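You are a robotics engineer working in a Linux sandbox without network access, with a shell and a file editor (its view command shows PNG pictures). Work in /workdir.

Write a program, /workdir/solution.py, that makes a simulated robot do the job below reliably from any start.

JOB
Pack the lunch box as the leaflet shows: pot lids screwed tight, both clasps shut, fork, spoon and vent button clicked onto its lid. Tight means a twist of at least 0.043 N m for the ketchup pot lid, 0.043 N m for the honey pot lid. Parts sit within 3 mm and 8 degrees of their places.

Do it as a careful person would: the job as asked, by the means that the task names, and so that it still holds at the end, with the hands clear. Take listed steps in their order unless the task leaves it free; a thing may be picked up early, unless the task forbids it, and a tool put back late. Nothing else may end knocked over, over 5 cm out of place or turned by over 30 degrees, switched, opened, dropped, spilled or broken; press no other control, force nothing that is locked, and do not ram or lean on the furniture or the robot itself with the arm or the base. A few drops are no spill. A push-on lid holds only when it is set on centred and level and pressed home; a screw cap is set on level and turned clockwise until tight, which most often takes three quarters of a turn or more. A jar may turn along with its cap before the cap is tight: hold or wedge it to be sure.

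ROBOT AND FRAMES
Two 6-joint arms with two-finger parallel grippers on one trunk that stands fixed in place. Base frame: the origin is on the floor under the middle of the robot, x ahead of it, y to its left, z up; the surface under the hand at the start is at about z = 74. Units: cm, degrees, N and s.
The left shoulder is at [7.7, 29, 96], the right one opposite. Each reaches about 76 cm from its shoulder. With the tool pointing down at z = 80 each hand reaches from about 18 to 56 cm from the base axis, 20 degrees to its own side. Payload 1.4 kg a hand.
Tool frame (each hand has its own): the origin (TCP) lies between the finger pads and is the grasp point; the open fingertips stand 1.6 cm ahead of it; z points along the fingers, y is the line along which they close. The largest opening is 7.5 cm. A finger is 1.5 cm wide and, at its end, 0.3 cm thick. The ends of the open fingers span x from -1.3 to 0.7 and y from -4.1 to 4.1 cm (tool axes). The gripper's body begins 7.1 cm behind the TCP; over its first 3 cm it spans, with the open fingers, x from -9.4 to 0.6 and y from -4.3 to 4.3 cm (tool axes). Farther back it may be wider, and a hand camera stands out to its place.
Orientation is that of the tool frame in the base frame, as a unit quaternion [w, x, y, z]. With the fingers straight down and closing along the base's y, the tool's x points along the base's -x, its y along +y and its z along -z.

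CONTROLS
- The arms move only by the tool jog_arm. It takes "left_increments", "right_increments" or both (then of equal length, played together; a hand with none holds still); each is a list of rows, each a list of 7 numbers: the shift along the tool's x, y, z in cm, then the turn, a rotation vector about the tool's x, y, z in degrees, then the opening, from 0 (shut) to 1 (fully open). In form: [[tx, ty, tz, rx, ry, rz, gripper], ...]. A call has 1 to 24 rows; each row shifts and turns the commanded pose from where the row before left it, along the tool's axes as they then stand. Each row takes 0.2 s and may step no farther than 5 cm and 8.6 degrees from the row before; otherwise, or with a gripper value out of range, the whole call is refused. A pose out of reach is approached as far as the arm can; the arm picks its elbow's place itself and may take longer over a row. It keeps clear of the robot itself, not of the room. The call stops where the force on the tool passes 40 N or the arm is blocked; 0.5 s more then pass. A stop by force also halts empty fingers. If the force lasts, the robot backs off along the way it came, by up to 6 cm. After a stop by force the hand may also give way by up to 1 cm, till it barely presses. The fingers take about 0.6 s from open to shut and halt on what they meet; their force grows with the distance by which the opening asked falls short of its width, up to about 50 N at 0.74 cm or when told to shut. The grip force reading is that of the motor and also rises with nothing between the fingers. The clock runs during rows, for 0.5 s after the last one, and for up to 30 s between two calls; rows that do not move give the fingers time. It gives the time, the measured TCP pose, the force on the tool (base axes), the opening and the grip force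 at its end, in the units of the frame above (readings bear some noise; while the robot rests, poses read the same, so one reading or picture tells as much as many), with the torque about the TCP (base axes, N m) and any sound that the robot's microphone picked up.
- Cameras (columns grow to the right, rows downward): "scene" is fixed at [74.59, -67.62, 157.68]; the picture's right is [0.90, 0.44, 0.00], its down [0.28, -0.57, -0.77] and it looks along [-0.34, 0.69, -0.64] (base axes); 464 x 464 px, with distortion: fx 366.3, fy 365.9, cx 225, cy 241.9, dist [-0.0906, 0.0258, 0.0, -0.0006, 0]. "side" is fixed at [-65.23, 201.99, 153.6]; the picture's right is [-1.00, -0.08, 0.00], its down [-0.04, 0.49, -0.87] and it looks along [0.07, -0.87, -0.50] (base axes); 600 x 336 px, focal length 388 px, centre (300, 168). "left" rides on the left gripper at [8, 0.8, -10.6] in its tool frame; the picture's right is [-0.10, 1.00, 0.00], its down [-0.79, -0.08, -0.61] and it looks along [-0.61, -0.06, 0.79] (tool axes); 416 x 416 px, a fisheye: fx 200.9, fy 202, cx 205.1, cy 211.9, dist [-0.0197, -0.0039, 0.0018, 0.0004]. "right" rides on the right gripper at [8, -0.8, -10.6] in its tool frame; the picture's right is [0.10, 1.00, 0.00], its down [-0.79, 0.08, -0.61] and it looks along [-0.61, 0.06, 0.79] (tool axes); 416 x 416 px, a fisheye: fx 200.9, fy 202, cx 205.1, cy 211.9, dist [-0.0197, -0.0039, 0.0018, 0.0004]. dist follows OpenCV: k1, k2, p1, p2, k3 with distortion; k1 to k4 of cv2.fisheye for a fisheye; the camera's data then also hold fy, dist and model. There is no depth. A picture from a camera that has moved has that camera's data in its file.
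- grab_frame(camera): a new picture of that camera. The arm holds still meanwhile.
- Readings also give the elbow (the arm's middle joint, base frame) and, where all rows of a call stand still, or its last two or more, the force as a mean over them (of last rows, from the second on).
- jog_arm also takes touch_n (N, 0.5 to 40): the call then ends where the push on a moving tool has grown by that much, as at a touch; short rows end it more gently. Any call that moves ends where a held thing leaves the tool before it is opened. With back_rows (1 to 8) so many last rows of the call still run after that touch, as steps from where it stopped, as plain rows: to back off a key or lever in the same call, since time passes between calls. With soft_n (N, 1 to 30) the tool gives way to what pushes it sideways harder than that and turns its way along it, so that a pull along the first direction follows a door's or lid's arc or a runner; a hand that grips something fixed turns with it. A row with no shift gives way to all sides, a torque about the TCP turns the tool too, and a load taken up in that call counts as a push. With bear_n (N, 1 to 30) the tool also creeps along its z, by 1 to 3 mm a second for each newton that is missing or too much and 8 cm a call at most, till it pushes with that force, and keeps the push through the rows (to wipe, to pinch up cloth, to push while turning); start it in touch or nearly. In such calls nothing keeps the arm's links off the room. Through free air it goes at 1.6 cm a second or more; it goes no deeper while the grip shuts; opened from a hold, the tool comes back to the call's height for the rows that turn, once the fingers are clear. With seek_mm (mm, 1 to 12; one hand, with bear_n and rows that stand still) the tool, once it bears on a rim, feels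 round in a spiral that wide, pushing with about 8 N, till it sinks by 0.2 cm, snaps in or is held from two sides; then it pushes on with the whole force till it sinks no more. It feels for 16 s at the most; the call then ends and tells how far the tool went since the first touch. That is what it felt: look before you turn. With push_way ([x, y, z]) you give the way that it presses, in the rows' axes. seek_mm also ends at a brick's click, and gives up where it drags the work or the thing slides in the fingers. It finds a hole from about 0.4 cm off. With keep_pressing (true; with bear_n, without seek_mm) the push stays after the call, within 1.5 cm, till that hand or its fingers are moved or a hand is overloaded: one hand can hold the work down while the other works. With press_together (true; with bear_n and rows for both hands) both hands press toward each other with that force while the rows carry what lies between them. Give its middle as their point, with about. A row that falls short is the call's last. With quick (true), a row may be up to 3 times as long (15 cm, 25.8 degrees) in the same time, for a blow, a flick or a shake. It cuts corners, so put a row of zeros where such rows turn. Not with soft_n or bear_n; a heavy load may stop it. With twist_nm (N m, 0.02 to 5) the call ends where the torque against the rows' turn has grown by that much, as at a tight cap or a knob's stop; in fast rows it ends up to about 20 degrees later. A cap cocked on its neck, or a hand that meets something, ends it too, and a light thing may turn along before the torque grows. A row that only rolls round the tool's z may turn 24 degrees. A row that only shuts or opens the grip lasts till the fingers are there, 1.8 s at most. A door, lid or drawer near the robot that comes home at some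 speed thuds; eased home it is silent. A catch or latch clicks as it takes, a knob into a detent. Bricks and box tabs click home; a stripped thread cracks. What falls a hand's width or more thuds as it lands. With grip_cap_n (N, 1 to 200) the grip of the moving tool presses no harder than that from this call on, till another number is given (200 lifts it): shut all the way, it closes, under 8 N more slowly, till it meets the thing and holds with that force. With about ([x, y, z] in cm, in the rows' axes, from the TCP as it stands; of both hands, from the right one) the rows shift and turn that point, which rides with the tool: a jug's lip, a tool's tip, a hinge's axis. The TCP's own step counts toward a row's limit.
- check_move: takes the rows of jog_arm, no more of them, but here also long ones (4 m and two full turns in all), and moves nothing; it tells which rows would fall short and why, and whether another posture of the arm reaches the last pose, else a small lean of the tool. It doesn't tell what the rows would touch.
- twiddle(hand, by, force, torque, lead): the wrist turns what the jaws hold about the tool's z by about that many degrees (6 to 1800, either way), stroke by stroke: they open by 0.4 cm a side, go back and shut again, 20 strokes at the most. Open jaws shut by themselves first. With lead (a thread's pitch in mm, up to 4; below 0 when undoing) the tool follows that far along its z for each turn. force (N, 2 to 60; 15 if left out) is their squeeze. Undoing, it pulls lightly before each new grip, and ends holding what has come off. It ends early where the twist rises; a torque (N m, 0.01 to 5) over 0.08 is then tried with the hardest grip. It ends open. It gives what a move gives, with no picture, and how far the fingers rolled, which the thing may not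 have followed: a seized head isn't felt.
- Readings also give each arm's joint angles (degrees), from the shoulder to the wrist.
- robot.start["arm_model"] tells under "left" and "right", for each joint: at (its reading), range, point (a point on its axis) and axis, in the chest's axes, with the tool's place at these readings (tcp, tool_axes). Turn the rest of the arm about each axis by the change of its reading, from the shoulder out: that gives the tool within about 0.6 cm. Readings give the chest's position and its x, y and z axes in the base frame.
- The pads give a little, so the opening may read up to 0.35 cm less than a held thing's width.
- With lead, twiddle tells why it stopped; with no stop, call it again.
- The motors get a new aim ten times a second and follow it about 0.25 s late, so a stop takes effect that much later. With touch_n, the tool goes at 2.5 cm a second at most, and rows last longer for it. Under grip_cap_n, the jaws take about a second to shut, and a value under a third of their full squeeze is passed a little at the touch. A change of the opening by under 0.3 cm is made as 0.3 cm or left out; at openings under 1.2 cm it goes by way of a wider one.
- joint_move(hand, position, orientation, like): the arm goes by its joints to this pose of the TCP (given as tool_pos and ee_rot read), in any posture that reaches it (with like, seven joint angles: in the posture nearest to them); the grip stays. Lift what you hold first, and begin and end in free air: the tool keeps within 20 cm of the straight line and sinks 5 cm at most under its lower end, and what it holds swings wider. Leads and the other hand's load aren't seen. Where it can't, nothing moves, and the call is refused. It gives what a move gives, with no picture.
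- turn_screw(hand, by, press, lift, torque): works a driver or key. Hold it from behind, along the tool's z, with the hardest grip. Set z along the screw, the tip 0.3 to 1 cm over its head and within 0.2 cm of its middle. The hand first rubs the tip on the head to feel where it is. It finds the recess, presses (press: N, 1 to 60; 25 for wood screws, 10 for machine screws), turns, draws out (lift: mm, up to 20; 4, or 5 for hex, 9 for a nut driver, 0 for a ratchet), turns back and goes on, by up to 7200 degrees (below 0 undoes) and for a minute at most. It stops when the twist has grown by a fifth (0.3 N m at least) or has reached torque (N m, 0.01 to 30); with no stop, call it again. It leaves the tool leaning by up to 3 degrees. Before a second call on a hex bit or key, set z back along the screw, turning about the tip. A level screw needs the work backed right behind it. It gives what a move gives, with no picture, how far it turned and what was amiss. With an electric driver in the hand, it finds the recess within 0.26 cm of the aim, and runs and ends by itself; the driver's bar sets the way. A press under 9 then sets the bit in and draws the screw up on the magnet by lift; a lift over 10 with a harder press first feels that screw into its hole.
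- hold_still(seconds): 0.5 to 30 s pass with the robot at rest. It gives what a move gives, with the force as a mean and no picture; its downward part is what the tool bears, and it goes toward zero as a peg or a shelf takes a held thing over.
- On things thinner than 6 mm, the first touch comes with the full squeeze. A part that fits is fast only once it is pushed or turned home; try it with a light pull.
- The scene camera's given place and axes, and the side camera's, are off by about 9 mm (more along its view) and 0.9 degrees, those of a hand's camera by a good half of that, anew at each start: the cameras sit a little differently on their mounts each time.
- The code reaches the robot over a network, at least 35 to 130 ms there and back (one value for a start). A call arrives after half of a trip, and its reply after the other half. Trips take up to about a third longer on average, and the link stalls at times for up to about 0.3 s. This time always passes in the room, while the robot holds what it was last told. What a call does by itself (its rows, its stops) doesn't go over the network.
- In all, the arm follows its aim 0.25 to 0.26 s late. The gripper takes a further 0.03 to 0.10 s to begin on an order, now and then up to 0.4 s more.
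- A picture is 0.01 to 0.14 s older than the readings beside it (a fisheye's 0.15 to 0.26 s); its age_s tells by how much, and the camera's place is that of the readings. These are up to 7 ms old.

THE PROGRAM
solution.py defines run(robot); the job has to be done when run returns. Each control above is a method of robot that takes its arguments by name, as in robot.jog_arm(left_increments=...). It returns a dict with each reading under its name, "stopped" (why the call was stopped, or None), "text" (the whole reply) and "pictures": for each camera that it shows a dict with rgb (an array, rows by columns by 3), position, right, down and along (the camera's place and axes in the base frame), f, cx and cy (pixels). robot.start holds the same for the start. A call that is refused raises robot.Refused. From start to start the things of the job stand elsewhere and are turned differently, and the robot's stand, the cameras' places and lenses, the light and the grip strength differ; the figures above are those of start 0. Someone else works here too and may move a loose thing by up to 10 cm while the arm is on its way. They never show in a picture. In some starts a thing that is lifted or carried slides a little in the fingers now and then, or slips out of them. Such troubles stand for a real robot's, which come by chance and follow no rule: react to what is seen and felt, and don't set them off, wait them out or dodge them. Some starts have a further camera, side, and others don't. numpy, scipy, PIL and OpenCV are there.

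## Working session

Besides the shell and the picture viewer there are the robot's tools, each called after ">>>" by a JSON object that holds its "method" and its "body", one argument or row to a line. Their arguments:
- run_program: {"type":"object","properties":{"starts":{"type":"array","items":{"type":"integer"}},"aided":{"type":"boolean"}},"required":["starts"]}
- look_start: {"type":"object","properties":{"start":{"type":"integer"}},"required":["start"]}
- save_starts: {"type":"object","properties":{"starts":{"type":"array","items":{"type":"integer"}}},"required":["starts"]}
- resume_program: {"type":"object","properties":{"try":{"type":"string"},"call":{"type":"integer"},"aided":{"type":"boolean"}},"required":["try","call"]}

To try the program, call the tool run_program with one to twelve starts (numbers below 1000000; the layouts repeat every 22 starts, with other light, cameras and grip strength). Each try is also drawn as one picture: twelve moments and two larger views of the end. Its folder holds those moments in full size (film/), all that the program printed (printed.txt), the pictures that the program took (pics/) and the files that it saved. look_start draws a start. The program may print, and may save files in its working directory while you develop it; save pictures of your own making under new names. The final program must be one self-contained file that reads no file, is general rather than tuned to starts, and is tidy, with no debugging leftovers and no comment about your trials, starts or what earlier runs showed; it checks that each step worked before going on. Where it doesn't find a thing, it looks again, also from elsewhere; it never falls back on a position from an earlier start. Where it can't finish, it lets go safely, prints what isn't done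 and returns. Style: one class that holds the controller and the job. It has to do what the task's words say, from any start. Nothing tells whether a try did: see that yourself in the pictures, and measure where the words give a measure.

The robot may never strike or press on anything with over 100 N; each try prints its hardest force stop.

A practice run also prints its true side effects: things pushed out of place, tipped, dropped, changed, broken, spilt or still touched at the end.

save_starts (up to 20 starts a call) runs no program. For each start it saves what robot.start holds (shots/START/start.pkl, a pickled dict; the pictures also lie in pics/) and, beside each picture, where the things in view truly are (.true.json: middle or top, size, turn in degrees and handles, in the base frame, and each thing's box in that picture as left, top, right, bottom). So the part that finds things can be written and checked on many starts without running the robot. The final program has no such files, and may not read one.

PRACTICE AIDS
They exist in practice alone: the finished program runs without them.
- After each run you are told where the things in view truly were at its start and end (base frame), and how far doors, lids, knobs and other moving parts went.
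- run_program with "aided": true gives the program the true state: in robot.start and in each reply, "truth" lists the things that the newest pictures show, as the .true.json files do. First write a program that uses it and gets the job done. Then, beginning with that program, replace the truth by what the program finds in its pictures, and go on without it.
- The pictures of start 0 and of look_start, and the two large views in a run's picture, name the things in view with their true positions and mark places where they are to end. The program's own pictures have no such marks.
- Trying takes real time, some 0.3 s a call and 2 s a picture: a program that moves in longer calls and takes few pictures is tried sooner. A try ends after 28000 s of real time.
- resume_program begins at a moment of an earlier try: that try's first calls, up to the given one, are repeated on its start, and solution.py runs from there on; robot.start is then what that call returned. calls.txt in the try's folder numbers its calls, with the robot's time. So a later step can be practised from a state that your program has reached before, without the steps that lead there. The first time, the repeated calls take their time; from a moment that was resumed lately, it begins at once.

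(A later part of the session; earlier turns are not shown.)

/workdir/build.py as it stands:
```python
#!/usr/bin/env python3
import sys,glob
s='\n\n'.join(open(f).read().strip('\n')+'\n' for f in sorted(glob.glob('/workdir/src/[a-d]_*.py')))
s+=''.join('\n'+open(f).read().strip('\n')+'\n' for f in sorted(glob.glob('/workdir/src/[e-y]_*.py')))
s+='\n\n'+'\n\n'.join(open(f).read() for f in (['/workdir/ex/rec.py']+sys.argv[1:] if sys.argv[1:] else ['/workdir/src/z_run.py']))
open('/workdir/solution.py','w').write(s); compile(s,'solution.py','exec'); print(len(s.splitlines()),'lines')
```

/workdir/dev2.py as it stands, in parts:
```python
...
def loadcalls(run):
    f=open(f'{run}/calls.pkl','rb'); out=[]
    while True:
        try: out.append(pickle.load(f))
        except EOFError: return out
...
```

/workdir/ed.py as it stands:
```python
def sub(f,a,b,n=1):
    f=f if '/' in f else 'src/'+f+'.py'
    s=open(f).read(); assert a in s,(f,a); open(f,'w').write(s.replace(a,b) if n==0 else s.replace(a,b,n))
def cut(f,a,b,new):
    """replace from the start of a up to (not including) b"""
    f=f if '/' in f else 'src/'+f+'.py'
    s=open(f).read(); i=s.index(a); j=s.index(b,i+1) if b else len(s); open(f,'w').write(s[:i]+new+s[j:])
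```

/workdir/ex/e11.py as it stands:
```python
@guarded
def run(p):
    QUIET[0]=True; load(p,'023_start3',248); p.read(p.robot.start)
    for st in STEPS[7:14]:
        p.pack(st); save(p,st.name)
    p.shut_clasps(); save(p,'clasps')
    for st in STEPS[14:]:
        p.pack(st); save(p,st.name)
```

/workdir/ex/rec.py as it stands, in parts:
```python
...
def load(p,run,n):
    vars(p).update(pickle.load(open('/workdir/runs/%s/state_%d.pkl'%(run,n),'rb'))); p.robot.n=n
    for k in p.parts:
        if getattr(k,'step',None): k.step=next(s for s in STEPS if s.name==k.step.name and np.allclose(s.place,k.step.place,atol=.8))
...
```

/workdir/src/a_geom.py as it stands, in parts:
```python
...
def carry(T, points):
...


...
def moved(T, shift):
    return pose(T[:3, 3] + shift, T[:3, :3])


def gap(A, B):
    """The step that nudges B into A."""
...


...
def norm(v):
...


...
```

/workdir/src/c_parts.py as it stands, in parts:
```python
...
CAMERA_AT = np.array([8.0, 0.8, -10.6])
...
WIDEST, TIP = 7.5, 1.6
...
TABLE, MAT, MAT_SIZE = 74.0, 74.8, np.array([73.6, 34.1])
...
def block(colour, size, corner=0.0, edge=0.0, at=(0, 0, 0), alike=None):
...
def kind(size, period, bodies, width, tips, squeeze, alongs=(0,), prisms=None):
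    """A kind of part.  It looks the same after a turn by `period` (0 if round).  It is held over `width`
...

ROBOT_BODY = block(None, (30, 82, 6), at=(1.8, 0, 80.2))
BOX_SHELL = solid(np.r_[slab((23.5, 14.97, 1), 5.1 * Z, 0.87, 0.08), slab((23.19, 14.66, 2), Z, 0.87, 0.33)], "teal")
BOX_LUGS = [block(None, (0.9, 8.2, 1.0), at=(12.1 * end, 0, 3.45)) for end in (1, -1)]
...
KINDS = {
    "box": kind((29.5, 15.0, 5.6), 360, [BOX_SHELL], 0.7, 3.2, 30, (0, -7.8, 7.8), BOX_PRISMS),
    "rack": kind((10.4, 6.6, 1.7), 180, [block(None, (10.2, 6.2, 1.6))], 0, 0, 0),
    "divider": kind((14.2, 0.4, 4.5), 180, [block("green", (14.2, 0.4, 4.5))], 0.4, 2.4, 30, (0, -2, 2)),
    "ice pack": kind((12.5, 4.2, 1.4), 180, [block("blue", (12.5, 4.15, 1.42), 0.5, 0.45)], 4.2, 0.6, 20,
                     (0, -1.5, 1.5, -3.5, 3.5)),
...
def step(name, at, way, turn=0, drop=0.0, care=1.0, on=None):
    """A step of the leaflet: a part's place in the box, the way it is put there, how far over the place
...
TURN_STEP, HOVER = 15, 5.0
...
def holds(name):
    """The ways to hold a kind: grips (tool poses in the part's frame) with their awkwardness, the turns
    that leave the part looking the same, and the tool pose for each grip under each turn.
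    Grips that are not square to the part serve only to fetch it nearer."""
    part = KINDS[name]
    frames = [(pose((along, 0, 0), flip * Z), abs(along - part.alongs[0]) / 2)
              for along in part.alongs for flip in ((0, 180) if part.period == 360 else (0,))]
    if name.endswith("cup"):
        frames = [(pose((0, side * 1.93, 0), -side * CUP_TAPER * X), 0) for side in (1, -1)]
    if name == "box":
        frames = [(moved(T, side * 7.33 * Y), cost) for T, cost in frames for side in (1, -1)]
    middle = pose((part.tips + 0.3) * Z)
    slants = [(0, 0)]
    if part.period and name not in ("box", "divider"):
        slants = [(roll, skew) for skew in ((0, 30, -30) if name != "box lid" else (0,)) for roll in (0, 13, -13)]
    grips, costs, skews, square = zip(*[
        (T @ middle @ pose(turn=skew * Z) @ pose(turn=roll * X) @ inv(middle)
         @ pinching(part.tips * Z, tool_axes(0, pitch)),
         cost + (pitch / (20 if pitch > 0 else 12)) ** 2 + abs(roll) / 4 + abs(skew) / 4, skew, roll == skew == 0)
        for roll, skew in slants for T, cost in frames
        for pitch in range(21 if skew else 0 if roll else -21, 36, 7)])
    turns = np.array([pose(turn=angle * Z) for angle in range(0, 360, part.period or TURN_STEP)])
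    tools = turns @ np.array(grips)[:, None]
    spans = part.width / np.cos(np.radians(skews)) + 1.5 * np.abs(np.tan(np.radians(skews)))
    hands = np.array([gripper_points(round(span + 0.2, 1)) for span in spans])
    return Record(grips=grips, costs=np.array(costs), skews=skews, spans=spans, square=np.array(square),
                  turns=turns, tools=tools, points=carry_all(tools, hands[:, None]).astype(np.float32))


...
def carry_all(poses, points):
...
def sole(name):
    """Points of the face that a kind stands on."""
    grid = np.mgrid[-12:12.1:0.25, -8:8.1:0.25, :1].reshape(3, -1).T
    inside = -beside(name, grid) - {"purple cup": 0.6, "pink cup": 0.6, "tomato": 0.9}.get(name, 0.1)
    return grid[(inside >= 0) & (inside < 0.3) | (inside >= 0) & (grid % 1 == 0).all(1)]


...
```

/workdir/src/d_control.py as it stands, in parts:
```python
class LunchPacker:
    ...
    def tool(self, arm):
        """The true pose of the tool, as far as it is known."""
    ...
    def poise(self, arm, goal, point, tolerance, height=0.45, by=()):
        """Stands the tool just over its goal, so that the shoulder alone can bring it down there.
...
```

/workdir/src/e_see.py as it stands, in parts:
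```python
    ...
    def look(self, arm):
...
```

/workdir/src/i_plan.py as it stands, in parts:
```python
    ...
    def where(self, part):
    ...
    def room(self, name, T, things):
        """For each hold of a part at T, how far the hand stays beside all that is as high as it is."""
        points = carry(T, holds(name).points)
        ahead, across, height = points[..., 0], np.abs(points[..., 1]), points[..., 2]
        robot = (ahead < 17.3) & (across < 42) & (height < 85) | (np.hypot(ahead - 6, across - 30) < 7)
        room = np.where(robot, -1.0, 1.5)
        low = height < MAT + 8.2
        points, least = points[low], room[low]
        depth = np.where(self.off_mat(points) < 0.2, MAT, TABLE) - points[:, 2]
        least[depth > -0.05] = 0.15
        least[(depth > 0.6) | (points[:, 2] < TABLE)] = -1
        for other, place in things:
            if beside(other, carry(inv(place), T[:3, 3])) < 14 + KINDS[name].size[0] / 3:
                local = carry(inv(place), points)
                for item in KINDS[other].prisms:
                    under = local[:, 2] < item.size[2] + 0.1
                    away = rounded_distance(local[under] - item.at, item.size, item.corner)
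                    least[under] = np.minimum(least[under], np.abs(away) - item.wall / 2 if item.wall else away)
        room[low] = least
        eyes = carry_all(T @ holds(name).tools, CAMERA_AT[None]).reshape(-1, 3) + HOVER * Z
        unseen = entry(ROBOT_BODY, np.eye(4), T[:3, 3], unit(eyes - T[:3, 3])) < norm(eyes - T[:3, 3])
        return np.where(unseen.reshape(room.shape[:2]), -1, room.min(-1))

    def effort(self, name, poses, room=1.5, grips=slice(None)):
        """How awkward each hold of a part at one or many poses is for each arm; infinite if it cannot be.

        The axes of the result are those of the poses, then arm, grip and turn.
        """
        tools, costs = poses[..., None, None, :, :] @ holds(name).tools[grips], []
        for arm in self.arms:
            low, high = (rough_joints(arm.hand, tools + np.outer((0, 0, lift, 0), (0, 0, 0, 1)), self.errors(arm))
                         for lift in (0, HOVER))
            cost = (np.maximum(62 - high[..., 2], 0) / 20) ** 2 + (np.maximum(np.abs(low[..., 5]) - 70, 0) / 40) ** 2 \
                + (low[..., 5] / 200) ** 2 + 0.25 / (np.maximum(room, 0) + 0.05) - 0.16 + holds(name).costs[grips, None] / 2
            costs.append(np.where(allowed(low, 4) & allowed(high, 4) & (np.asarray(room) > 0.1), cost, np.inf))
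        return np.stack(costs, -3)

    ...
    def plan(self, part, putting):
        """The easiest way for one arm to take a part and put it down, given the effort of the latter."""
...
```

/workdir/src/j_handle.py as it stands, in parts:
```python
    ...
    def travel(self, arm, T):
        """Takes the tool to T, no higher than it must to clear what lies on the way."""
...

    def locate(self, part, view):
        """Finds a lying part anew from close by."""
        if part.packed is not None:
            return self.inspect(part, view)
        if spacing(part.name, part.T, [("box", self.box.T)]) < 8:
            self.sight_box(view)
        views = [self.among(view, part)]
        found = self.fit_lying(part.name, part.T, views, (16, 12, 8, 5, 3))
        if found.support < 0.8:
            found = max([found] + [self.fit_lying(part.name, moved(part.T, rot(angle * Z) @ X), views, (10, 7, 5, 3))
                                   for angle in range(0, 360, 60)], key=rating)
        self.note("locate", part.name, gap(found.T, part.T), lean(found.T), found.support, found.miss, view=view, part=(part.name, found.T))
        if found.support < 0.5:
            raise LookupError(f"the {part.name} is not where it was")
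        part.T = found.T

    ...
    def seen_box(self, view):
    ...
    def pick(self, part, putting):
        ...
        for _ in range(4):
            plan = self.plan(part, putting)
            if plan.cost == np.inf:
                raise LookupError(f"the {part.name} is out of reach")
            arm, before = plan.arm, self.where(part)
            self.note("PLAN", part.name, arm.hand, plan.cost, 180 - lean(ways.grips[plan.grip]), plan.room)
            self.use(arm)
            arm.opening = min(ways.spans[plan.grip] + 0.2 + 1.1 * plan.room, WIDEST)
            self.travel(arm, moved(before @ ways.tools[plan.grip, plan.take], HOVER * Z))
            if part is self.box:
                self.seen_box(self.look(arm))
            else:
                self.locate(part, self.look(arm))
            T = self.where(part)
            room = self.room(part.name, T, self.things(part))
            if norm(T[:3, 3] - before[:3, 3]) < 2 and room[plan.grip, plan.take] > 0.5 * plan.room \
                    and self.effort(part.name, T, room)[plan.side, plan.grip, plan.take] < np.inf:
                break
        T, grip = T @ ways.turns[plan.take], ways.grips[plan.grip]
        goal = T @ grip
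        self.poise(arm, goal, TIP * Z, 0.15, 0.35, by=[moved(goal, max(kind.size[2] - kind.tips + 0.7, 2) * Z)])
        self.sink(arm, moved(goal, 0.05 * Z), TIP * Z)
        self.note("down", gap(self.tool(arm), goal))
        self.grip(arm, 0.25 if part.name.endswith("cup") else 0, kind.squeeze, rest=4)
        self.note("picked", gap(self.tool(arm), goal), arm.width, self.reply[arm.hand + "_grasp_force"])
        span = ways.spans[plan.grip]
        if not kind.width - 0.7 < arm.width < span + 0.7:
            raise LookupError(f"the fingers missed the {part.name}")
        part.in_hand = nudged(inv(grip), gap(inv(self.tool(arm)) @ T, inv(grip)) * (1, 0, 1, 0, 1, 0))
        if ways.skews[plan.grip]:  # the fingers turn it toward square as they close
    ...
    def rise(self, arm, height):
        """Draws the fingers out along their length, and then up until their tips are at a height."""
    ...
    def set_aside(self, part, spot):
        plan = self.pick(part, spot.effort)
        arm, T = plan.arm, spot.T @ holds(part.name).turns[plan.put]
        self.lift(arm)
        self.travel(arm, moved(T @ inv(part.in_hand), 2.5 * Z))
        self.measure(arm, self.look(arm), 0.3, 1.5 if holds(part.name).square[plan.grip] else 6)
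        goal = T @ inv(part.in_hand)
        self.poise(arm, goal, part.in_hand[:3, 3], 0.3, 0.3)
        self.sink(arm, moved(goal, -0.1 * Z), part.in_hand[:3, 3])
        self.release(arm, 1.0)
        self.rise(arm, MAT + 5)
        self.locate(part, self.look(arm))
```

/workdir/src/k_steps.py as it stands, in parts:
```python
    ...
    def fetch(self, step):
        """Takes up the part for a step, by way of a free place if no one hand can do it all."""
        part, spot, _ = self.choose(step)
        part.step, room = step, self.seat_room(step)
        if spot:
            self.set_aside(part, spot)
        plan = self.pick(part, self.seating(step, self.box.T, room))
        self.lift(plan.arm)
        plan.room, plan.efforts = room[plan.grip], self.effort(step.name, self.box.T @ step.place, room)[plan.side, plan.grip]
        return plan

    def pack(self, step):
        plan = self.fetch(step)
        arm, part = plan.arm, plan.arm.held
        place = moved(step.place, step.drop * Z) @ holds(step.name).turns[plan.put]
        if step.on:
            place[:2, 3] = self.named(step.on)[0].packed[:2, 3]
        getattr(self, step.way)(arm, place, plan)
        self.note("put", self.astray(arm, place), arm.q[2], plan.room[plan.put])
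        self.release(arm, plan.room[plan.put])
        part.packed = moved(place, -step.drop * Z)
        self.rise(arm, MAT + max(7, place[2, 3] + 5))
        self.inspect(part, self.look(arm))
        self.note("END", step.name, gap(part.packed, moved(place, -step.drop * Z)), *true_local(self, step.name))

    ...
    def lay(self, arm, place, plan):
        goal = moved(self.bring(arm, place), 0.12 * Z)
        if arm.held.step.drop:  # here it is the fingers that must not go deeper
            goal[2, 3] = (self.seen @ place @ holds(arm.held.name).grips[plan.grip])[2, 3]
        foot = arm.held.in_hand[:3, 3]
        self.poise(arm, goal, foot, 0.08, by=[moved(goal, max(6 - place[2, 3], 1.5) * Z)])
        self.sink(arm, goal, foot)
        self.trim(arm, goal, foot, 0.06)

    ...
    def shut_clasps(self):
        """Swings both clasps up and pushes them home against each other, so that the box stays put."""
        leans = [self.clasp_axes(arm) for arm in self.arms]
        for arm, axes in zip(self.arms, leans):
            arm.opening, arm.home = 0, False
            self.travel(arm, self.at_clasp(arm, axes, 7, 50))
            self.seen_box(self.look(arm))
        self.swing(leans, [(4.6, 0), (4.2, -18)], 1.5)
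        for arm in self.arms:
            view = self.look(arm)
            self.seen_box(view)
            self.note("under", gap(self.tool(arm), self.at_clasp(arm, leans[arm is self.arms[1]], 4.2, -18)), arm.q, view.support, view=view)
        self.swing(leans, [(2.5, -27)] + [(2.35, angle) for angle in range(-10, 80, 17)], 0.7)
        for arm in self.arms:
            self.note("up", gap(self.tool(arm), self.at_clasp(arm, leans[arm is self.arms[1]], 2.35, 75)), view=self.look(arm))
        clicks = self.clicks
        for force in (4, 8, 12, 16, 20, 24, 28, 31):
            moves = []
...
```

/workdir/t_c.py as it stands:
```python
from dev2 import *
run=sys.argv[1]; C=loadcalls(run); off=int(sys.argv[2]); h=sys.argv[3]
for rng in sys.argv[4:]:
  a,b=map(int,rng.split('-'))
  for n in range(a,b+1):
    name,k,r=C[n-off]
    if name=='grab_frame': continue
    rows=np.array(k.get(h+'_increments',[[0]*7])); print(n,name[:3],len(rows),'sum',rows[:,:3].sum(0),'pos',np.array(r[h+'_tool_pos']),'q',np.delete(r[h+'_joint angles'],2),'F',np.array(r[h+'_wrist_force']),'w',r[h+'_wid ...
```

>>> {"method": "resume_program", "body": {
  "try": "023_start3",
  "call": 248,
  "aided": true
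}}

```text
start 3: the program ran to its end; ended at 485 s after 33 calls; force stops 0; side effects: lunch cup1 is still touched; picture: runs/026_start3/film.png
truly, at the start (base frame, cm): lunch box middle [48.5, -9.0, 77.6], turned -90.0 degrees; divider middle [49.0, -29.3, 77.5], turned -90.0 degrees; divider middle [49.0, -33.7, 77.5], turned -90.0 degrees; ice pack middle [55.9, -47.4, 75.2], turned 128.0 degrees; egg bread finger middle [35.4, -47.2, 75.3], turned -95.0 degrees; egg bread finger middle [34.4, -40.9, 75.6], turned -95.0 degrees; pink snack cup middle [24.9, -16.5, 76.1], turned -144.0 degrees; purple snack cup middle [29.3, -31.8, 76.1], turned -139.0 degrees; cherry tomato middle [36.7, -27.5, 76.2], turned -90.0 degrees; round cheese middle [22.5, -2.5, 75.5], turned -86.0 degrees; ketchup pot middle [26.6, -24.2, 76.5], turned 91.0 degrees; honey pot middle [25.7, 8.2, 76.5], turned 161.0 degrees; lunch box lid middle [45.6, 29.4, 76.1], turned -76.0 degrees; ketchup pot lid middle [54.2, 11.2, 75.4], turned -70.0 degrees; honey pot lid middle [24.4, 19.1, 75.4], turned -51.0 degrees; lunch fork middle [36.3, -1.0, 75.3], turned -90.0 degrees
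truly, at the end (base frame, cm): lunch box middle [40.1, -7.0, 77.6], turned -68.0 degrees; divider middle [41.6, -10.5, 77.4], turned -68.0 degrees; divider middle [38.6, -3.3, 77.4], turned -68.0 degrees; ice pack middle [37.0, 0.1, 75.9], turned -67.0 degrees; egg bread finger middle [37.0, 0.3, 79.0], turned -69.0 degrees; egg bread finger middle [36.8, 0.0, 77.4], turned -65.0 degrees; pink snack cup middle [43.3, -5.5, 76.5], turned -59.0 degrees; purple snack cup middle [37.3, -8.1, 80.5], turned -43.0 degrees; cherry tomato middle [36.7, -27.5, 76.2], turned -90.0 degrees; round cheese middle [37.3, -8.2, 80.6], turned -27.0 degrees; ketchup pot middle [26.6, -24.2, 76.5], turned 91.0 degrees; honey pot middle [25.7, 8.2, 76.5], turned 161.0 degrees; lunch box lid middle [45.6, 29.4, 76.1], turned -76.0 degrees; ketchup pot lid middle [54.2, 11.2, 75.4], turned -70.0 degrees; honey pot lid middle [24.4, 19.1, 75.4], turned -51.0 degrees; lunch fork middle [30.2, -12.9, 75.3], turned -60.0 degrees
EXC LookupError('the cheese is not where it was')
```

```bash
cd /workdir && cat runs/026_start3/log.txt | cut -c1-170
```

```text
#248 PLAN cheese right 3.08 21.00 1.50
#251 locate cheese [-.19 -.17 .09 -.76 -2.02 -2.21] 25.37 0.98 0.27
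#251 PLAN cheese right 3.33 21.00 1.50
#253 locate cheese [-.08 .01 -.21 -.18 7.25 .68] 18.13 0.70 0.19
#256 down [-.00 -.05 -.02 .72 .26 .09]
#257 picked [-.00 -.06 -.02 .76 .33 .09] 3.15 6.00
#260 measure cheese [-.00 .03 .02 -.03 1.26 .03] 0.73 0.31
#266 locate cheese [0.06 .01 -.13 .05 .32 .37] 0.05 0.97 0.23
#266 PLAN cheese right 0.02 0.00 1.50
#268 locate cheese [0.07 -.02 .08 -.06 .00 -2.22] 0.03 0.94 0.29
#271 down [-.02 .01 -.21 .04 .27 .10]
#272 picked [-.04 .01 -.22 .04 .27 .10] 3.19 6.20
#275 measure cheese [0.16 .01 -.17 -.32 -1.57 .12] 0.97 0.23
#278 put [0.06 -.13 .23 -.33 .07 .17] 83.88 1.39
#281 inspect cheese [0.06 .09 .00 -.00 .00 -.04] 0.02 0.38
#281 EXC LookupError('the cheese is not where it was') inspect:1505 < pack:1654 < run:1881 < run:1870
wall 52 cpu 2
```

```bash
cd /workdir && python3 t_c.py runs/026_start3 248 right 276-281; python3 - <<'E'
from dev2 import *
C=loadcalls('runs/026_start3')
for t in C[-1][2]['truth']:
    if 'cup' in t['name'] or 'cheese' in t['name']: print(t)
f=open('runs/026_start3/views.pkl','rb')
while True:
    try: d=pickle.load(f)
    except EOFError: break
print(d['tool'],d['width'])
print(C[-3][1])
E
python3 vv.py 026_start3 275 281 z11 raw
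```

```text
276 jog 6 sum [-0.7  -0.18  4.39] pos [37.17 -8.08 79.73] q [33.9 45.6 83.9 53.3 89.7  9.6] F [-1.2 -0.4  1.8] w 3.19 5.7 
277 jog 2 sum [ 0.16 -0.03  0.39] pos [37.06 -8.2  79.37] q [33.8 46.2 83.9 53.2 89.7  9.5] F [-0.6 -1.6  0.3] w 3.19 6.0 
278 jog 2 sum [ 0.04  0.27 -0.01] pos [36.92 -8.17 79.18] q [33.9 46.5 83.9 53.3 89.5  9.5] F [-2.4 -1.3  0.8] w 3.19 6.3 
279 jog 3 sum [0. 0. 0.] pos [36.95 -8.15 79.16] q [33.9 46.4 83.9 53.1 89.5  9.5] F [1.1 0.7 1.7] w 3.99 0.0 
280 jog 6 sum [-0.5   0.16 -5.44] pos [37.14 -8.08 83.24] q [33.8 43.3 79.6 60.7 89.5  9.4] F [-0.6 -1.  -2.5] w 3.99 0.0 
{'name': 'pink snack cup', 'centre': [43.3, -5.5, 76.5], 'size': [5.6, 5.6, 2.6], 'yaw': -59.0, 'tilt': 0, 'foot_top_z': [75.2, 77.8]}
{'name': 'purple snack cup', 'centre': [37.3, -8.1, 80.5], 'size': [5.6, 5.6, 2.6], 'yaw': -43.0, 'tilt': 1, 'foot_top_z': [79.1, 81.8]}
{'name': 'round cheese', 'centre': [37.3, -8.2, 80.6], 'size': [3.4, 3.4, 2.0], 'yaw': -27.0, 'tilt': 1, 'foot_top_z': [79.6, 81.6]}
[[-0.92 -0.4  -0.03 37.11]
 [-0.4   0.92 -0.02 -7.69]
 [ 0.04 -0.   -1.   83.33]
 [ 0.    0.    0.    1.  ]] 3.99
{'grip_cap_n': 200, 'right_increments': [[0.0, 0.0, 0.0, 0.0, 0.0, 0.0, 0.6133333333333333], [0.0, 0.0, 0.0, 0.0, 0.0, 0.0, 0.6133333333333333], [0.0, 0.0, 0.0, 0.0, 0.0, 0.0, 0.6133333333333333]]}
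```

View /workdir/v/a.png

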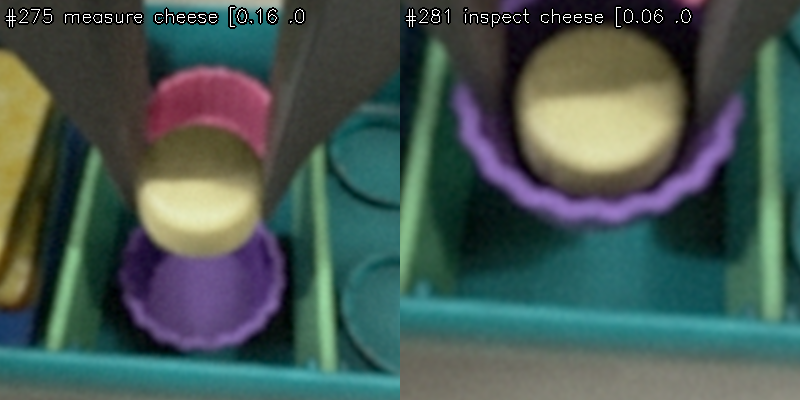

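```bash
cd /workdir && python3 - <<'E'
from ed import *
cut('k_steps','        if arm.held.step.drop:','        foot = arm.held','''        if arm.held.step.on:  # the fingers stay over the cup's rim and barely open, or they would wedge in it
            goal[2, 3], plan.room = (self.seen @ place @ holds(arm.held.name).grips[plan.grip])[2, 3] + 0.1, 0
''')
sub('k_steps','''        plan.room, plan.efforts = room[plan.grip], self.effort(step.name, self.box.T @ step.place, room)[plan.side, plan.grip]
''','''        plan.room = room[plan.grip, plan.put]
        plan.efforts = self.effort(step.name, self.box.T @ step.place, room)[plan.side, plan.grip]
''')
sub('k_steps','plan.room[plan.put]','plan.room',0)
E
./build.py ex/e11.py
```

```text
1885 lines
```

>>> {"method": "resume_program", "body": {
  "try": "023_start3",
  "call": 248,
  "aided": true
}}

```text
start 3: the program ran to its end; ended at 434 s after 3 calls; force stops 0; side effects: none; picture: runs/027_start3/film.png
truly, at the start (base frame, cm): lunch box middle [48.5, -9.0, 77.6], turned -90.0 degrees; divider middle [49.0, -29.3, 77.5], turned -90.0 degrees; divider middle [49.0, -33.7, 77.5], turned -90.0 degrees; ice pack middle [55.9, -47.4, 75.2], turned 128.0 degrees; egg bread finger middle [35.4, -47.2, 75.3], turned -95.0 degrees; egg bread finger middle [34.4, -40.9, 75.6], turned -95.0 degrees; pink snack cup middle [24.9, -16.5, 76.1], turned -144.0 degrees; purple snack cup middle [29.3, -31.8, 76.1], turned -139.0 degrees; cherry tomato middle [36.7, -27.5, 76.2], turned -90.0 degrees; round cheese middle [22.5, -2.5, 75.5], turned -86.0 degrees; ketchup pot middle [26.6, -24.2, 76.5], turned 91.0 degrees; honey pot middle [25.7, 8.2, 76.5], turned 161.0 degrees; lunch box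 lid middle [45.6, 29.4, 76.1], turned -76.0 degrees; ketchup pot lid middle [54.2, 11.2, 75.4], turned -70.0 degrees; honey pot lid middle [24.4, 19.1, 75.4], turned -51.0 degrees; lunch fork middle [36.3, -1.0, 75.3], turned -90.0 degrees
truly, at the end (base frame, cm): lunch box middle [40.1, -7.0, 77.6], turned -68.0 degrees; divider middle [41.6, -10.5, 77.4], turned -68.0 degrees; divider middle [38.6, -3.3, 77.4], turned -68.0 degrees; ice pack middle [37.0, 0.1, 75.9], turned -67.0 degrees; egg bread finger middle [37.0, 0.3, 79.0], turned -69.0 degrees; egg bread finger middle [36.8, 0.0, 77.4], turned -65.0 degrees; pink snack cup middle [43.3, -5.5, 76.5], turned -59.0 degrees; purple snack cup middle [37.1, -8.3, 76.5], turned -43.0 degrees; cherry tomato middle [36.7, -27.5, 76.2], turned -90.0 degrees; round cheese middle [22.4, -2.5, 75.4], turned -86.0 degrees; ketchup pot middle [26.6, -24.2, 76.5], turned 91.0 degrees; honey pot middle [25.7, 8.2, 76.5], turned 161.0 degrees; lunch box lid middle [45.6, 29.4, 76.1], turned -76.0 degrees; ketchup pot lid middle [54.2, 11.2, 75.4], turned -70.0 degrees; honey pot lid middle [24.4, 19.1, 75.4], turned -51.0 degrees; lunch fork middle [30.2, -12.9, 75.3], turned -60.0 degrees
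EXC LookupError('the cheese is out of reach')
```

```bash
cd /workdir && cat runs/027_start3/log.txt | cut -c1-170 | grep -v -e ' down ' -e ' picked '
```

```text
#248 PLAN cheese right 3.08 21.00 1.50
#251 locate cheese [-.15 -.17 .08 -1.59 -3.66 -3.26] 27.04 0.98 0.26
#251 EXC LookupError('the cheese is out of reach') pick:1536 < set_aside:1600 < fetch:1637 < pack:1645 < run:1882 < run:1871
wall 4 cpu 1
```

```bash
cd /workdir && python3 - <<'E'
from ed import *
cut('i_plan','        eyes = carry_all','\n    def effort','''        return room.min(-1)
''')
sub('i_plan','''        for arm in self.arms:
            low, high''','''        eye = carry_all(tools, CAMERA_AT[None])[..., 0, :] + HOVER * Z - ROBOT_EDGE
        unseen = (eye[..., 0] < 0) & (eye[..., 2] * (tools[..., 0, 3] - 2 - ROBOT_EDGE[0]) < eye[..., 0] * (MAT - ROBOT_EDGE[2]))
        for arm in self.arms:
            low, high''')
sub('i_plan','''- 0.16 + holds(name).costs[grips, None] / 2
''','''- 0.16 + holds(name).costs[grips, None] / 2 + 4 * unseen
''')
sub('c_parts','''ROBOT_BODY = block(None, (30, 82, 6), at=(1.8, 0, 80.2))
''','''ROBOT_EDGE = np.array([16.8, 0, 86.2])  # the upper front edge of the beam that carries the arms
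ROBOT_BODY = block(None, (30, 82, 6), at=ROBOT_EDGE - (15, 0, 6))
''')
sub('c_parts','''    slants = [(0, 0)]
    if part.period and name not in ("box", "divider"):
        slants = [(roll, skew) for skew in ((0, 30, -30) if name != "box lid" else (0,)) for roll in (0, 13, -13)]
''','''    slants = [(roll, skew) for skew in ((0, 30, -30) if part.period and part.size[0] < 13 else (0,))
              for roll in ((0,) if name in ("box", "divider") else (0, 13, -13))]
''')
sub('c_parts','"tomato": 0.9}','"tomato": 1.2}')
E
./build.py ex/e11.py; python3 - <<'E'
from dev2 import *
for n in KINDS:
    if n!='rack': print(n,holds(n).points.shape,holds(n).points.nbytes>>20,len(sole(n)),end='; ')
E
```

```text
1885 lines
box (108, 1, 260, 3) 0 569; divider (27, 2, 260, 3) 0 55; ice pack (195, 2, 260, 3) 1 247; bread (39, 2, 260, 3) 0 123; purple cup (42, 24, 260, 3) 2 73; pink cup (42, 24, 260, 3) 2 73; cheese (21, 24, 260, 3) 1 45; tomato (21, 24, 260, 3) 1 5; honey pot (21, 24, 260, 3) 1 57; ketchup pot (21, 24, 260, 3) 1 57; honey pot lid (21, 24, 260, 3) 1 77; ketchup pot lid (21, 24, 260, 3) 1 77; box lid (126, 1, 260, 3) 0 645; vent button (21, 24, 260, 3) 1 29; spoon (78, 1, 260, 3) 0 115; fork (78, 1, 260, 3) 0 111; 
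```

>>> {"method": "resume_program", "body": {
  "try": "023_start3",
  "call": 248,
  "aided": true
}}

```text
start 3: the program ran to its end; ended at 435 s after 3 calls; force stops 0; side effects: none; picture: runs/028_start3/film.png
truly, at the start (base frame, cm): lunch box middle [48.5, -9.0, 77.6], turned -90.0 degrees; divider middle [49.0, -29.3, 77.5], turned -90.0 degrees; divider middle [49.0, -33.7, 77.5], turned -90.0 degrees; ice pack middle [55.9, -47.4, 75.2], turned 128.0 degrees; egg bread finger middle [35.4, -47.2, 75.3], turned -95.0 degrees; egg bread finger middle [34.4, -40.9, 75.6], turned -95.0 degrees; pink snack cup middle [24.9, -16.5, 76.1], turned -144.0 degrees; purple snack cup middle [29.3, -31.8, 76.1], turned -139.0 degrees; cherry tomato middle [36.7, -27.5, 76.2], turned -90.0 degrees; round cheese middle [22.5, -2.5, 75.5], turned -86.0 degrees; ketchup pot middle [26.6, -24.2, 76.5], turned 91.0 degrees; honey pot middle [25.7, 8.2, 76.5], turned 161.0 degrees; lunch box lid middle [45.6, 29.4, 76.1], turned -76.0 degrees; ketchup pot lid middle [54.2, 11.2, 75.4], turned -70.0 degrees; honey pot lid middle [24.4, 19.1, 75.4], turned -51.0 degrees; lunch fork middle [36.3, -1.0, 75.3], turned -90.0 degrees
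truly, at the end (base frame, cm): lunch box middle [40.1, -7.0, 77.6], turned -68.0 degrees; divider middle [41.6, -10.5, 77.4], turned -68.0 degrees; divider middle [38.6, -3.3, 77.4], turned -68.0 degrees; ice pack middle [37.0, 0.1, 75.9], turned -67.0 degrees; egg bread finger middle [37.0, 0.3, 79.0], turned -69.0 degrees; egg bread finger middle [36.8, 0.0, 77.4], turned -65.0 degrees; pink snack cup middle [43.3, -5.5, 76.5], turned -59.0 degrees; purple snack cup middle [37.1, -8.3, 76.5], turned -43.0 degrees; cherry tomato middle [36.7, -27.5, 76.2], turned -90.0 degrees; round cheese middle [22.4, -2.5, 75.4], turned -86.0 degrees; ketchup pot middle [26.6, -24.2, 76.5], turned 91.0 degrees; honey pot middle [25.7, 8.2, 76.5], turned 161.0 degrees; lunch box lid middle [45.6, 29.4, 76.1], turned -76.0 degrees; ketchup pot lid middle [54.2, 11.2, 75.4], turned -70.0 degrees; honey pot lid middle [24.4, 19.1, 75.4], turned -51.0 degrees; lunch fork middle [30.2, -12.9, 75.3], turned -60.0 degrees
EXC LookupError('the cheese is not where it was')
```

```bash
cd /workdir && cat runs/028_start3/log.txt | cut -c1-170 | grep -v -e ' down ' -e ' picked '
```

```text
#248 PLAN cheese right 5.45 14.00 1.50
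#251 locate cheese [0.00 .00 -.07 -1.46 2.98 -.62] 20.37 0.00 inf
#251 EXC LookupError('the cheese is not where it was') locate:1495 < pick:1545 < fetch:1638 < pack:1645 < run:1882 < run:1871
wall 6 cpu 2
```

```bash
cd /workdir && python3 - <<'E'
from ed import *
cut('i_plan','        eye = carry_all(tools','        for arm in self.arms:\n            low','')
sub('i_plan',' + 4 * unseen','')
sub('c_parts','''ROBOT_EDGE = np.array([16.8, 0, 86.2])  # the upper front edge of the beam that carries the arms
ROBOT_BODY = block(None, (30, 82, 6), at=ROBOT_EDGE - (15, 0, 6))
''','''ROBOT_FRONT = 16.8  # of the beam that carries the arms
ROBOT_BODY = block(None, (30, 82, 6), at=(ROBOT_FRONT - 15, 0, 80.2))
''')
sub('j_handle','''    def locate(self''','''    def look_from(self, arm, T):
        """A picture from pose T, or from as much farther ahead as the camera needs to see past the robot's body."""
        T = moved(T, max(ROBOT_FRONT - carry(T, CAMERA_AT)[0], 0) * X)
        if norm(gap(T, self.tool(arm))) > 0.5:
            self.travel(arm, T)
        return self.look(arm)

    def locate(self''')
cut('j_handle','            self.travel(arm, moved(before @','            T = self.where(part)','''            view = self.look_from(arm, moved(before @ ways.tools[plan.grip, plan.take], HOVER * Z))
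            if part is self.box:
                self.seen_box(view)
            else:
                self.locate(part, view)
''')
sub('j_handle','''        self.poise(arm, goal, TIP * Z, 0.15, 0.35, by=[moved(goal, max(kind.size[2] - kind.tips + 0.7, 2) * Z)])
''','''        above = moved(goal, max(kind.size[2] - kind.tips + 0.7, 2) * Z)
        across = [moved(goal, HOVER * Z)] if norm(gap(goal, self.tool(arm))[:2]) > 2 else []
        self.poise(arm, goal, TIP * Z, 0.15, 0.35, by=across + [above])
''')
sub('j_handle','''        self.rise(arm, MAT + 5)
        self.locate(part, self.look(arm))''','''        self.rise(arm, MAT + 5)
        self.locate(part, self.look_from(arm, self.tool(arm)))''')
E
./build.py ex/e11.py
```

```text
1892 lines
```

>>> {"method": "resume_program", "body": {
  "try": "023_start3",
  "call": 248,
  "aided": true
}}

```text
start 3: the program ran to its end; ended at 558 s after 88 calls; force stops 0; side effects: lunch top1 is still touched; picture: runs/029_start3/film.png
truly, at the start (base frame, cm): lunch box middle [48.5, -9.0, 77.6], turned -90.0 degrees; divider middle [49.0, -29.3, 77.5], turned -90.0 degrees; divider middle [49.0, -33.7, 77.5], turned -90.0 degrees; ice pack middle [55.9, -47.4, 75.2], turned 128.0 degrees; egg bread finger middle [35.4, -47.2, 75.3], turned -95.0 degrees; egg bread finger middle [34.4, -40.9, 75.6], turned -95.0 degrees; pink snack cup middle [24.9, -16.5, 76.1], turned -144.0 degrees; purple snack cup middle [29.3, -31.8, 76.1], turned -139.0 degrees; cherry tomato middle [36.7, -27.5, 76.2], turned -90.0 degrees; round cheese middle [22.5, -2.5, 75.5], turned -86.0 degrees; ketchup pot middle [26.6, -24.2, 76.5], turned 91.0 degrees; honey pot middle [25.7, 8.2, 76.5], turned 161.0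 degrees; lunch box lid middle [45.6, 29.4, 76.1], turned -76.0 degrees; ketchup pot lid middle [54.2, 11.2, 75.4], turned -70.0 degrees; honey pot lid middle [24.4, 19.1, 75.4], turned -51.0 degrees; lunch fork middle [36.3, -1.0, 75.3], turned -90.0 degrees
truly, at the end (base frame, cm): lunch box middle [40.1, -7.0, 77.6], turned -67.0 degrees; divider middle [41.6, -10.5, 77.4], turned -67.0 degrees; divider middle [38.6, -3.3, 77.4], turned -67.0 degrees; egg bread finger middle [37.0, 0.3, 79.0], turned -69.0 degrees; egg bread finger middle [36.8, 0.0, 77.4], turned -65.0 degrees; pink snack cup middle [43.1, -5.7, 76.5], turned -60.0 degrees; purple snack cup middle [37.1, -8.3, 76.5], turned -43.0 degrees; cherry tomato middle [42.7, -5.9, 77.0], turned -69.0 degrees; round cheese middle [37.1, -8.2, 76.6], turned -75.0 degrees; ketchup pot middle [46.4, -12.8, 77.2], turned 100.0 degrees; honey pot middle [39.7, -15.6, 76.9], turned 116.0 degrees; lunch box lid middle [45.6, 29.4, 76.1], turned -76.0 degrees; ketchup pot lid middle [54.2, 11.2, 75.4], turned -70.0 degrees; honey pot lid middle [24.5, 19.4, 79.4], turned -51.0 degrees; lunch fork middle [30.2, -12.9, 75.3], turned -60.0 degrees; lunch spoon middle [48.0, -40.9, 75.3], turned -150.0 degrees
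EXC TypeError("'NoneType' object is not callable")
```

```bash
cd /workdir && cat runs/029_start3/log.txt | cut -c1-170 | grep -v -e ' down ' -e ' picked '
```

```text
#248 PLAN cheese right 1.45 14.00 1.50
#251 locate cheese [-.20 -.14 .14 .65 -.34 -2.88] 23.71 0.95 0.12
#258 measure cheese [0.24 .01 -.01 -.01 .61 .10] 0.94 0.31
#262 put [0.01 -.05 .06 .06 -.19 .09] 64.68 0
#265 inspect cheese [0.02 .15 .02 -.01 .00 -.50] 0.91 0.43
#265 END cheese [0.02 .15 .02 -.01 .00 -.50] [-.05 -3.32 .80 -7.00 .00]
#265 SAVED cheese
#265 PLAN tomato right 0.13 7.00 1.50
#267 locate tomato [-.05 -.11 -.10 -.02 -.01 .84] 0.01 1.00 0.46
#273 measure tomato [-.21 .05 .36 .53 5.47 -.08] 0.86 0.45
#276 put [-.02 -.09 -.07 -.18 -.06 -.10] 83.48 0
#279 inspect tomato [0.12 -.65 -.00 .01 .02 -.52] 0.81 0.44
#279 END tomato [0.12 -.65 -.00 .01 .02 -.52] [-.05 2.82 .80 -1.00 .00]
#279 SAVED tomato
#279 PLAN honey pot right 0.38 0.00 1.50
#281 locate honey pot [0.04 -.04 -.10 .17 -.24 2.02] 0.35 0.84 0.39
#287 measure honey pot [0.14 .04 -.12 .56 5.20 .11] 0.91 0.45
#291 measure honey pot [-.01 .02 -.01 -.47 .17 .17] 0.67 0.52
#296 aligned [0.01 -.06 .65 -.17 .32 -.10]
#298 sunk [-.01 -.13 .05 -.54 .59 -.20]
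#299 put [-.08 -.08 .07 -.43 .62 -.10] 99.60 0.56
#302 inspect honey pot [0.01 -.03 .05 -.01 .08 2.28] 0.79 0.51
#302 END honey pot [0.01 -.03 .05 -.01 .08 2.28] [7.82 -3.59 .40 -176.0 .00]
#302 SAVED honey pot
#302 PLAN ketchup pot right 0.53 7.00 1.50
#304 locate ketchup pot [-.05 -.08 -.16 .28 -.36 .51] 0.32 0.89 0.40
#311 measure ketchup pot [0.04 -.01 -.22 .39 -5.76 -.03] 0.72 0.57
#319 measure ketchup pot [-.00 -.05 -.02 1.54 .49 .01] 0.62 0.45
#324 aligned [0.03 -.09 .64 -.49 -2.17 .14]
#326 sunk [0.01 -.12 .57 -.71 -2.19 .15]
#327 put [0.01 -.27 .66 -1.11 -2.12 .19] 63.43 0.56
#330 inspect ketchup pot [-.06 .27 .01 -.03 .03 -1.22] 0.37 0.49
#330 END ketchup pot [-.06 .27 .01 -.03 .03 -1.22] [7.80 3.53 .40 167.0 10.0]
#330 SAVED ketchup pot
#330 PLAN honey pot lid right 2.08 21.00 1.50
#332 locate honey pot lid [-.08 -.12 -.12 .17 -.00 2.95] 0.09 0.97 0.34
#336 EXC TypeError("'NoneType' object is not callable") pack:1657 < run:1889 < run:1878
wall 125 cpu 5
```

```bash
cd /workdir && python3 - <<'E'
from ed import *
sub('ex/rec.py',"p.robot.n=n\n","p.robot.n=n; [vars(p).pop(k,0) for k in ('screw','click')]\n")
E
python3 vv.py 029_start3 273 279 287 291 302 311 319 330 z7
```

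```text
(no output)
```

View /workdir/v/a.png

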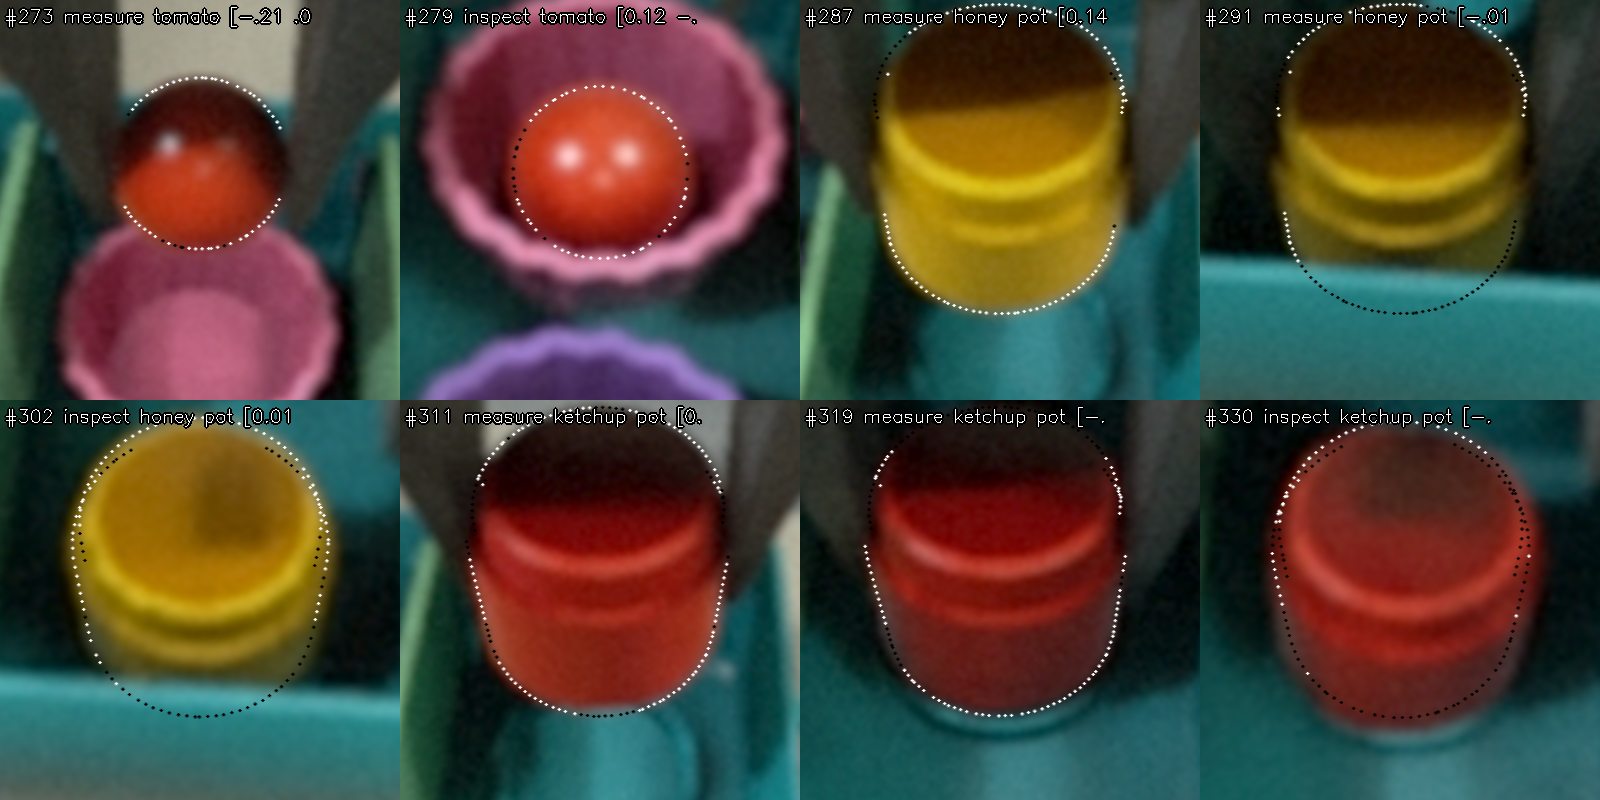

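```bash
cd /workdir && python3 - <<'E'
from dev2 import *
import collections
S=collections.defaultdict(set)
for n in range(22):
    for f in glob.glob(f'shots/{n}/pics/*.true.json'):
        for t in json.load(open(f))['things']: S[t['name']].add(tuple(t['size']))
for k,v in S.items(): print(k,v)
E
python3 t_c.py runs/029_start3 248 right 268-278 | cut -c1-150
```

```text
lunch box {(23.5, 15.0, 5.6)}
divider {(0.4, 14.2, 4.5)}
ice pack {(4.2, 12.5, 1.4)}
egg bread finger {(3.5, 9.7, 1.6)}
pink snack cup {(5.6, 5.6, 2.6)}
purple snack cup {(5.6, 5.6, 2.6)}
cherry tomato {(3.0, 3.0, 2.8)}
round cheese {(3.4, 3.4, 2.0)}
ketchup pot {(4.1, 4.1, 3.4)}
honey pot {(4.1, 4.1, 3.4)}
lunch box lid {(23.7, 15.2, 2.8)}
ketchup pot lid {(4.3, 4.3, 1.2)}
honey pot lid {(4.3, 4.3, 1.2)}
lunch fork {(11.4, 2.1, 1.1)}
268 jog 7 sum [0.32 0.23 4.74] pos [ 36.73 -27.55  77.4 ] q [  4.3  28.3 119.3  26.4  90.3   2.6] F [-1.2  0.5  2.8] w 4.81 0.2 
269 jog 2 sum [ 0.25 -0.01  0.3 ] pos [ 36.53 -27.57  77.09] q [  4.4  28.7 119.7  26.   90.3   2.6] F [0.1 0.5 1.7] w 4.81 0.0 
270 jog 5 sum [0. 0. 0.] pos [ 36.39 -27.53  76.94] q [  4.4  29.  119.7  26.1  90.4   2.6] F [-0.8  0.4  2.3] w 2.75 6.1 
271 jog 4 sum [-1.39  0.03 -4.85] pos [ 36.53 -27.55  81.09] q [  4.4  23.1 116.7  34.8  90.4   2.6] F [-0.6  0.4 -2.3] w 2.75 6.3 
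272 jog 15 sum [-10.15  20.17  -1.12] pos [42.87 -5.68 83.89] q [32.9 48.7 67.  59.5 91.1  9. ] F [-3.  -2.4  0.2] w 2.75 6.0 
274 jog 10 sum [1.13 0.05 4.05] pos [42.81 -5.51 80.07] q [33.2 44.8 82.9 40.8 91.4  9.2] F [1.7 0.9 0.9] w 2.75 6.4 
275 jog 2 sum [ 0.33 -0.04  0.51] pos [42.65 -5.61 79.63] q [33.2 45.1 83.4 40.3 91.4  9.2] F [0.6 0.  1.5] w 2.75 5.8 
276 jog 2 sum [ 0.1  -0.01  0.15] pos [42.55 -5.68 79.38] q [33.2 45.4 83.5 40.3 91.4  9.2] F [-0.5 -0.3  0.9] w 2.75 6.3 
277 jog 3 sum [0. 0. 0.] pos [42.4  -5.75 79.08] q [33.3 45.8 83.4 40.4 91.4  9.2] F [-1.3 -1.5  1.7] w 3.15 0.1 
278 jog 6 sum [-1.32  0.06 -5.5 ] pos [42.36 -5.87 83.47] q [33.2 41.9 79.7 48.2 91.3  9.2] F [ 0.2  0.4 -2.3] w 3.15 0.1 
```

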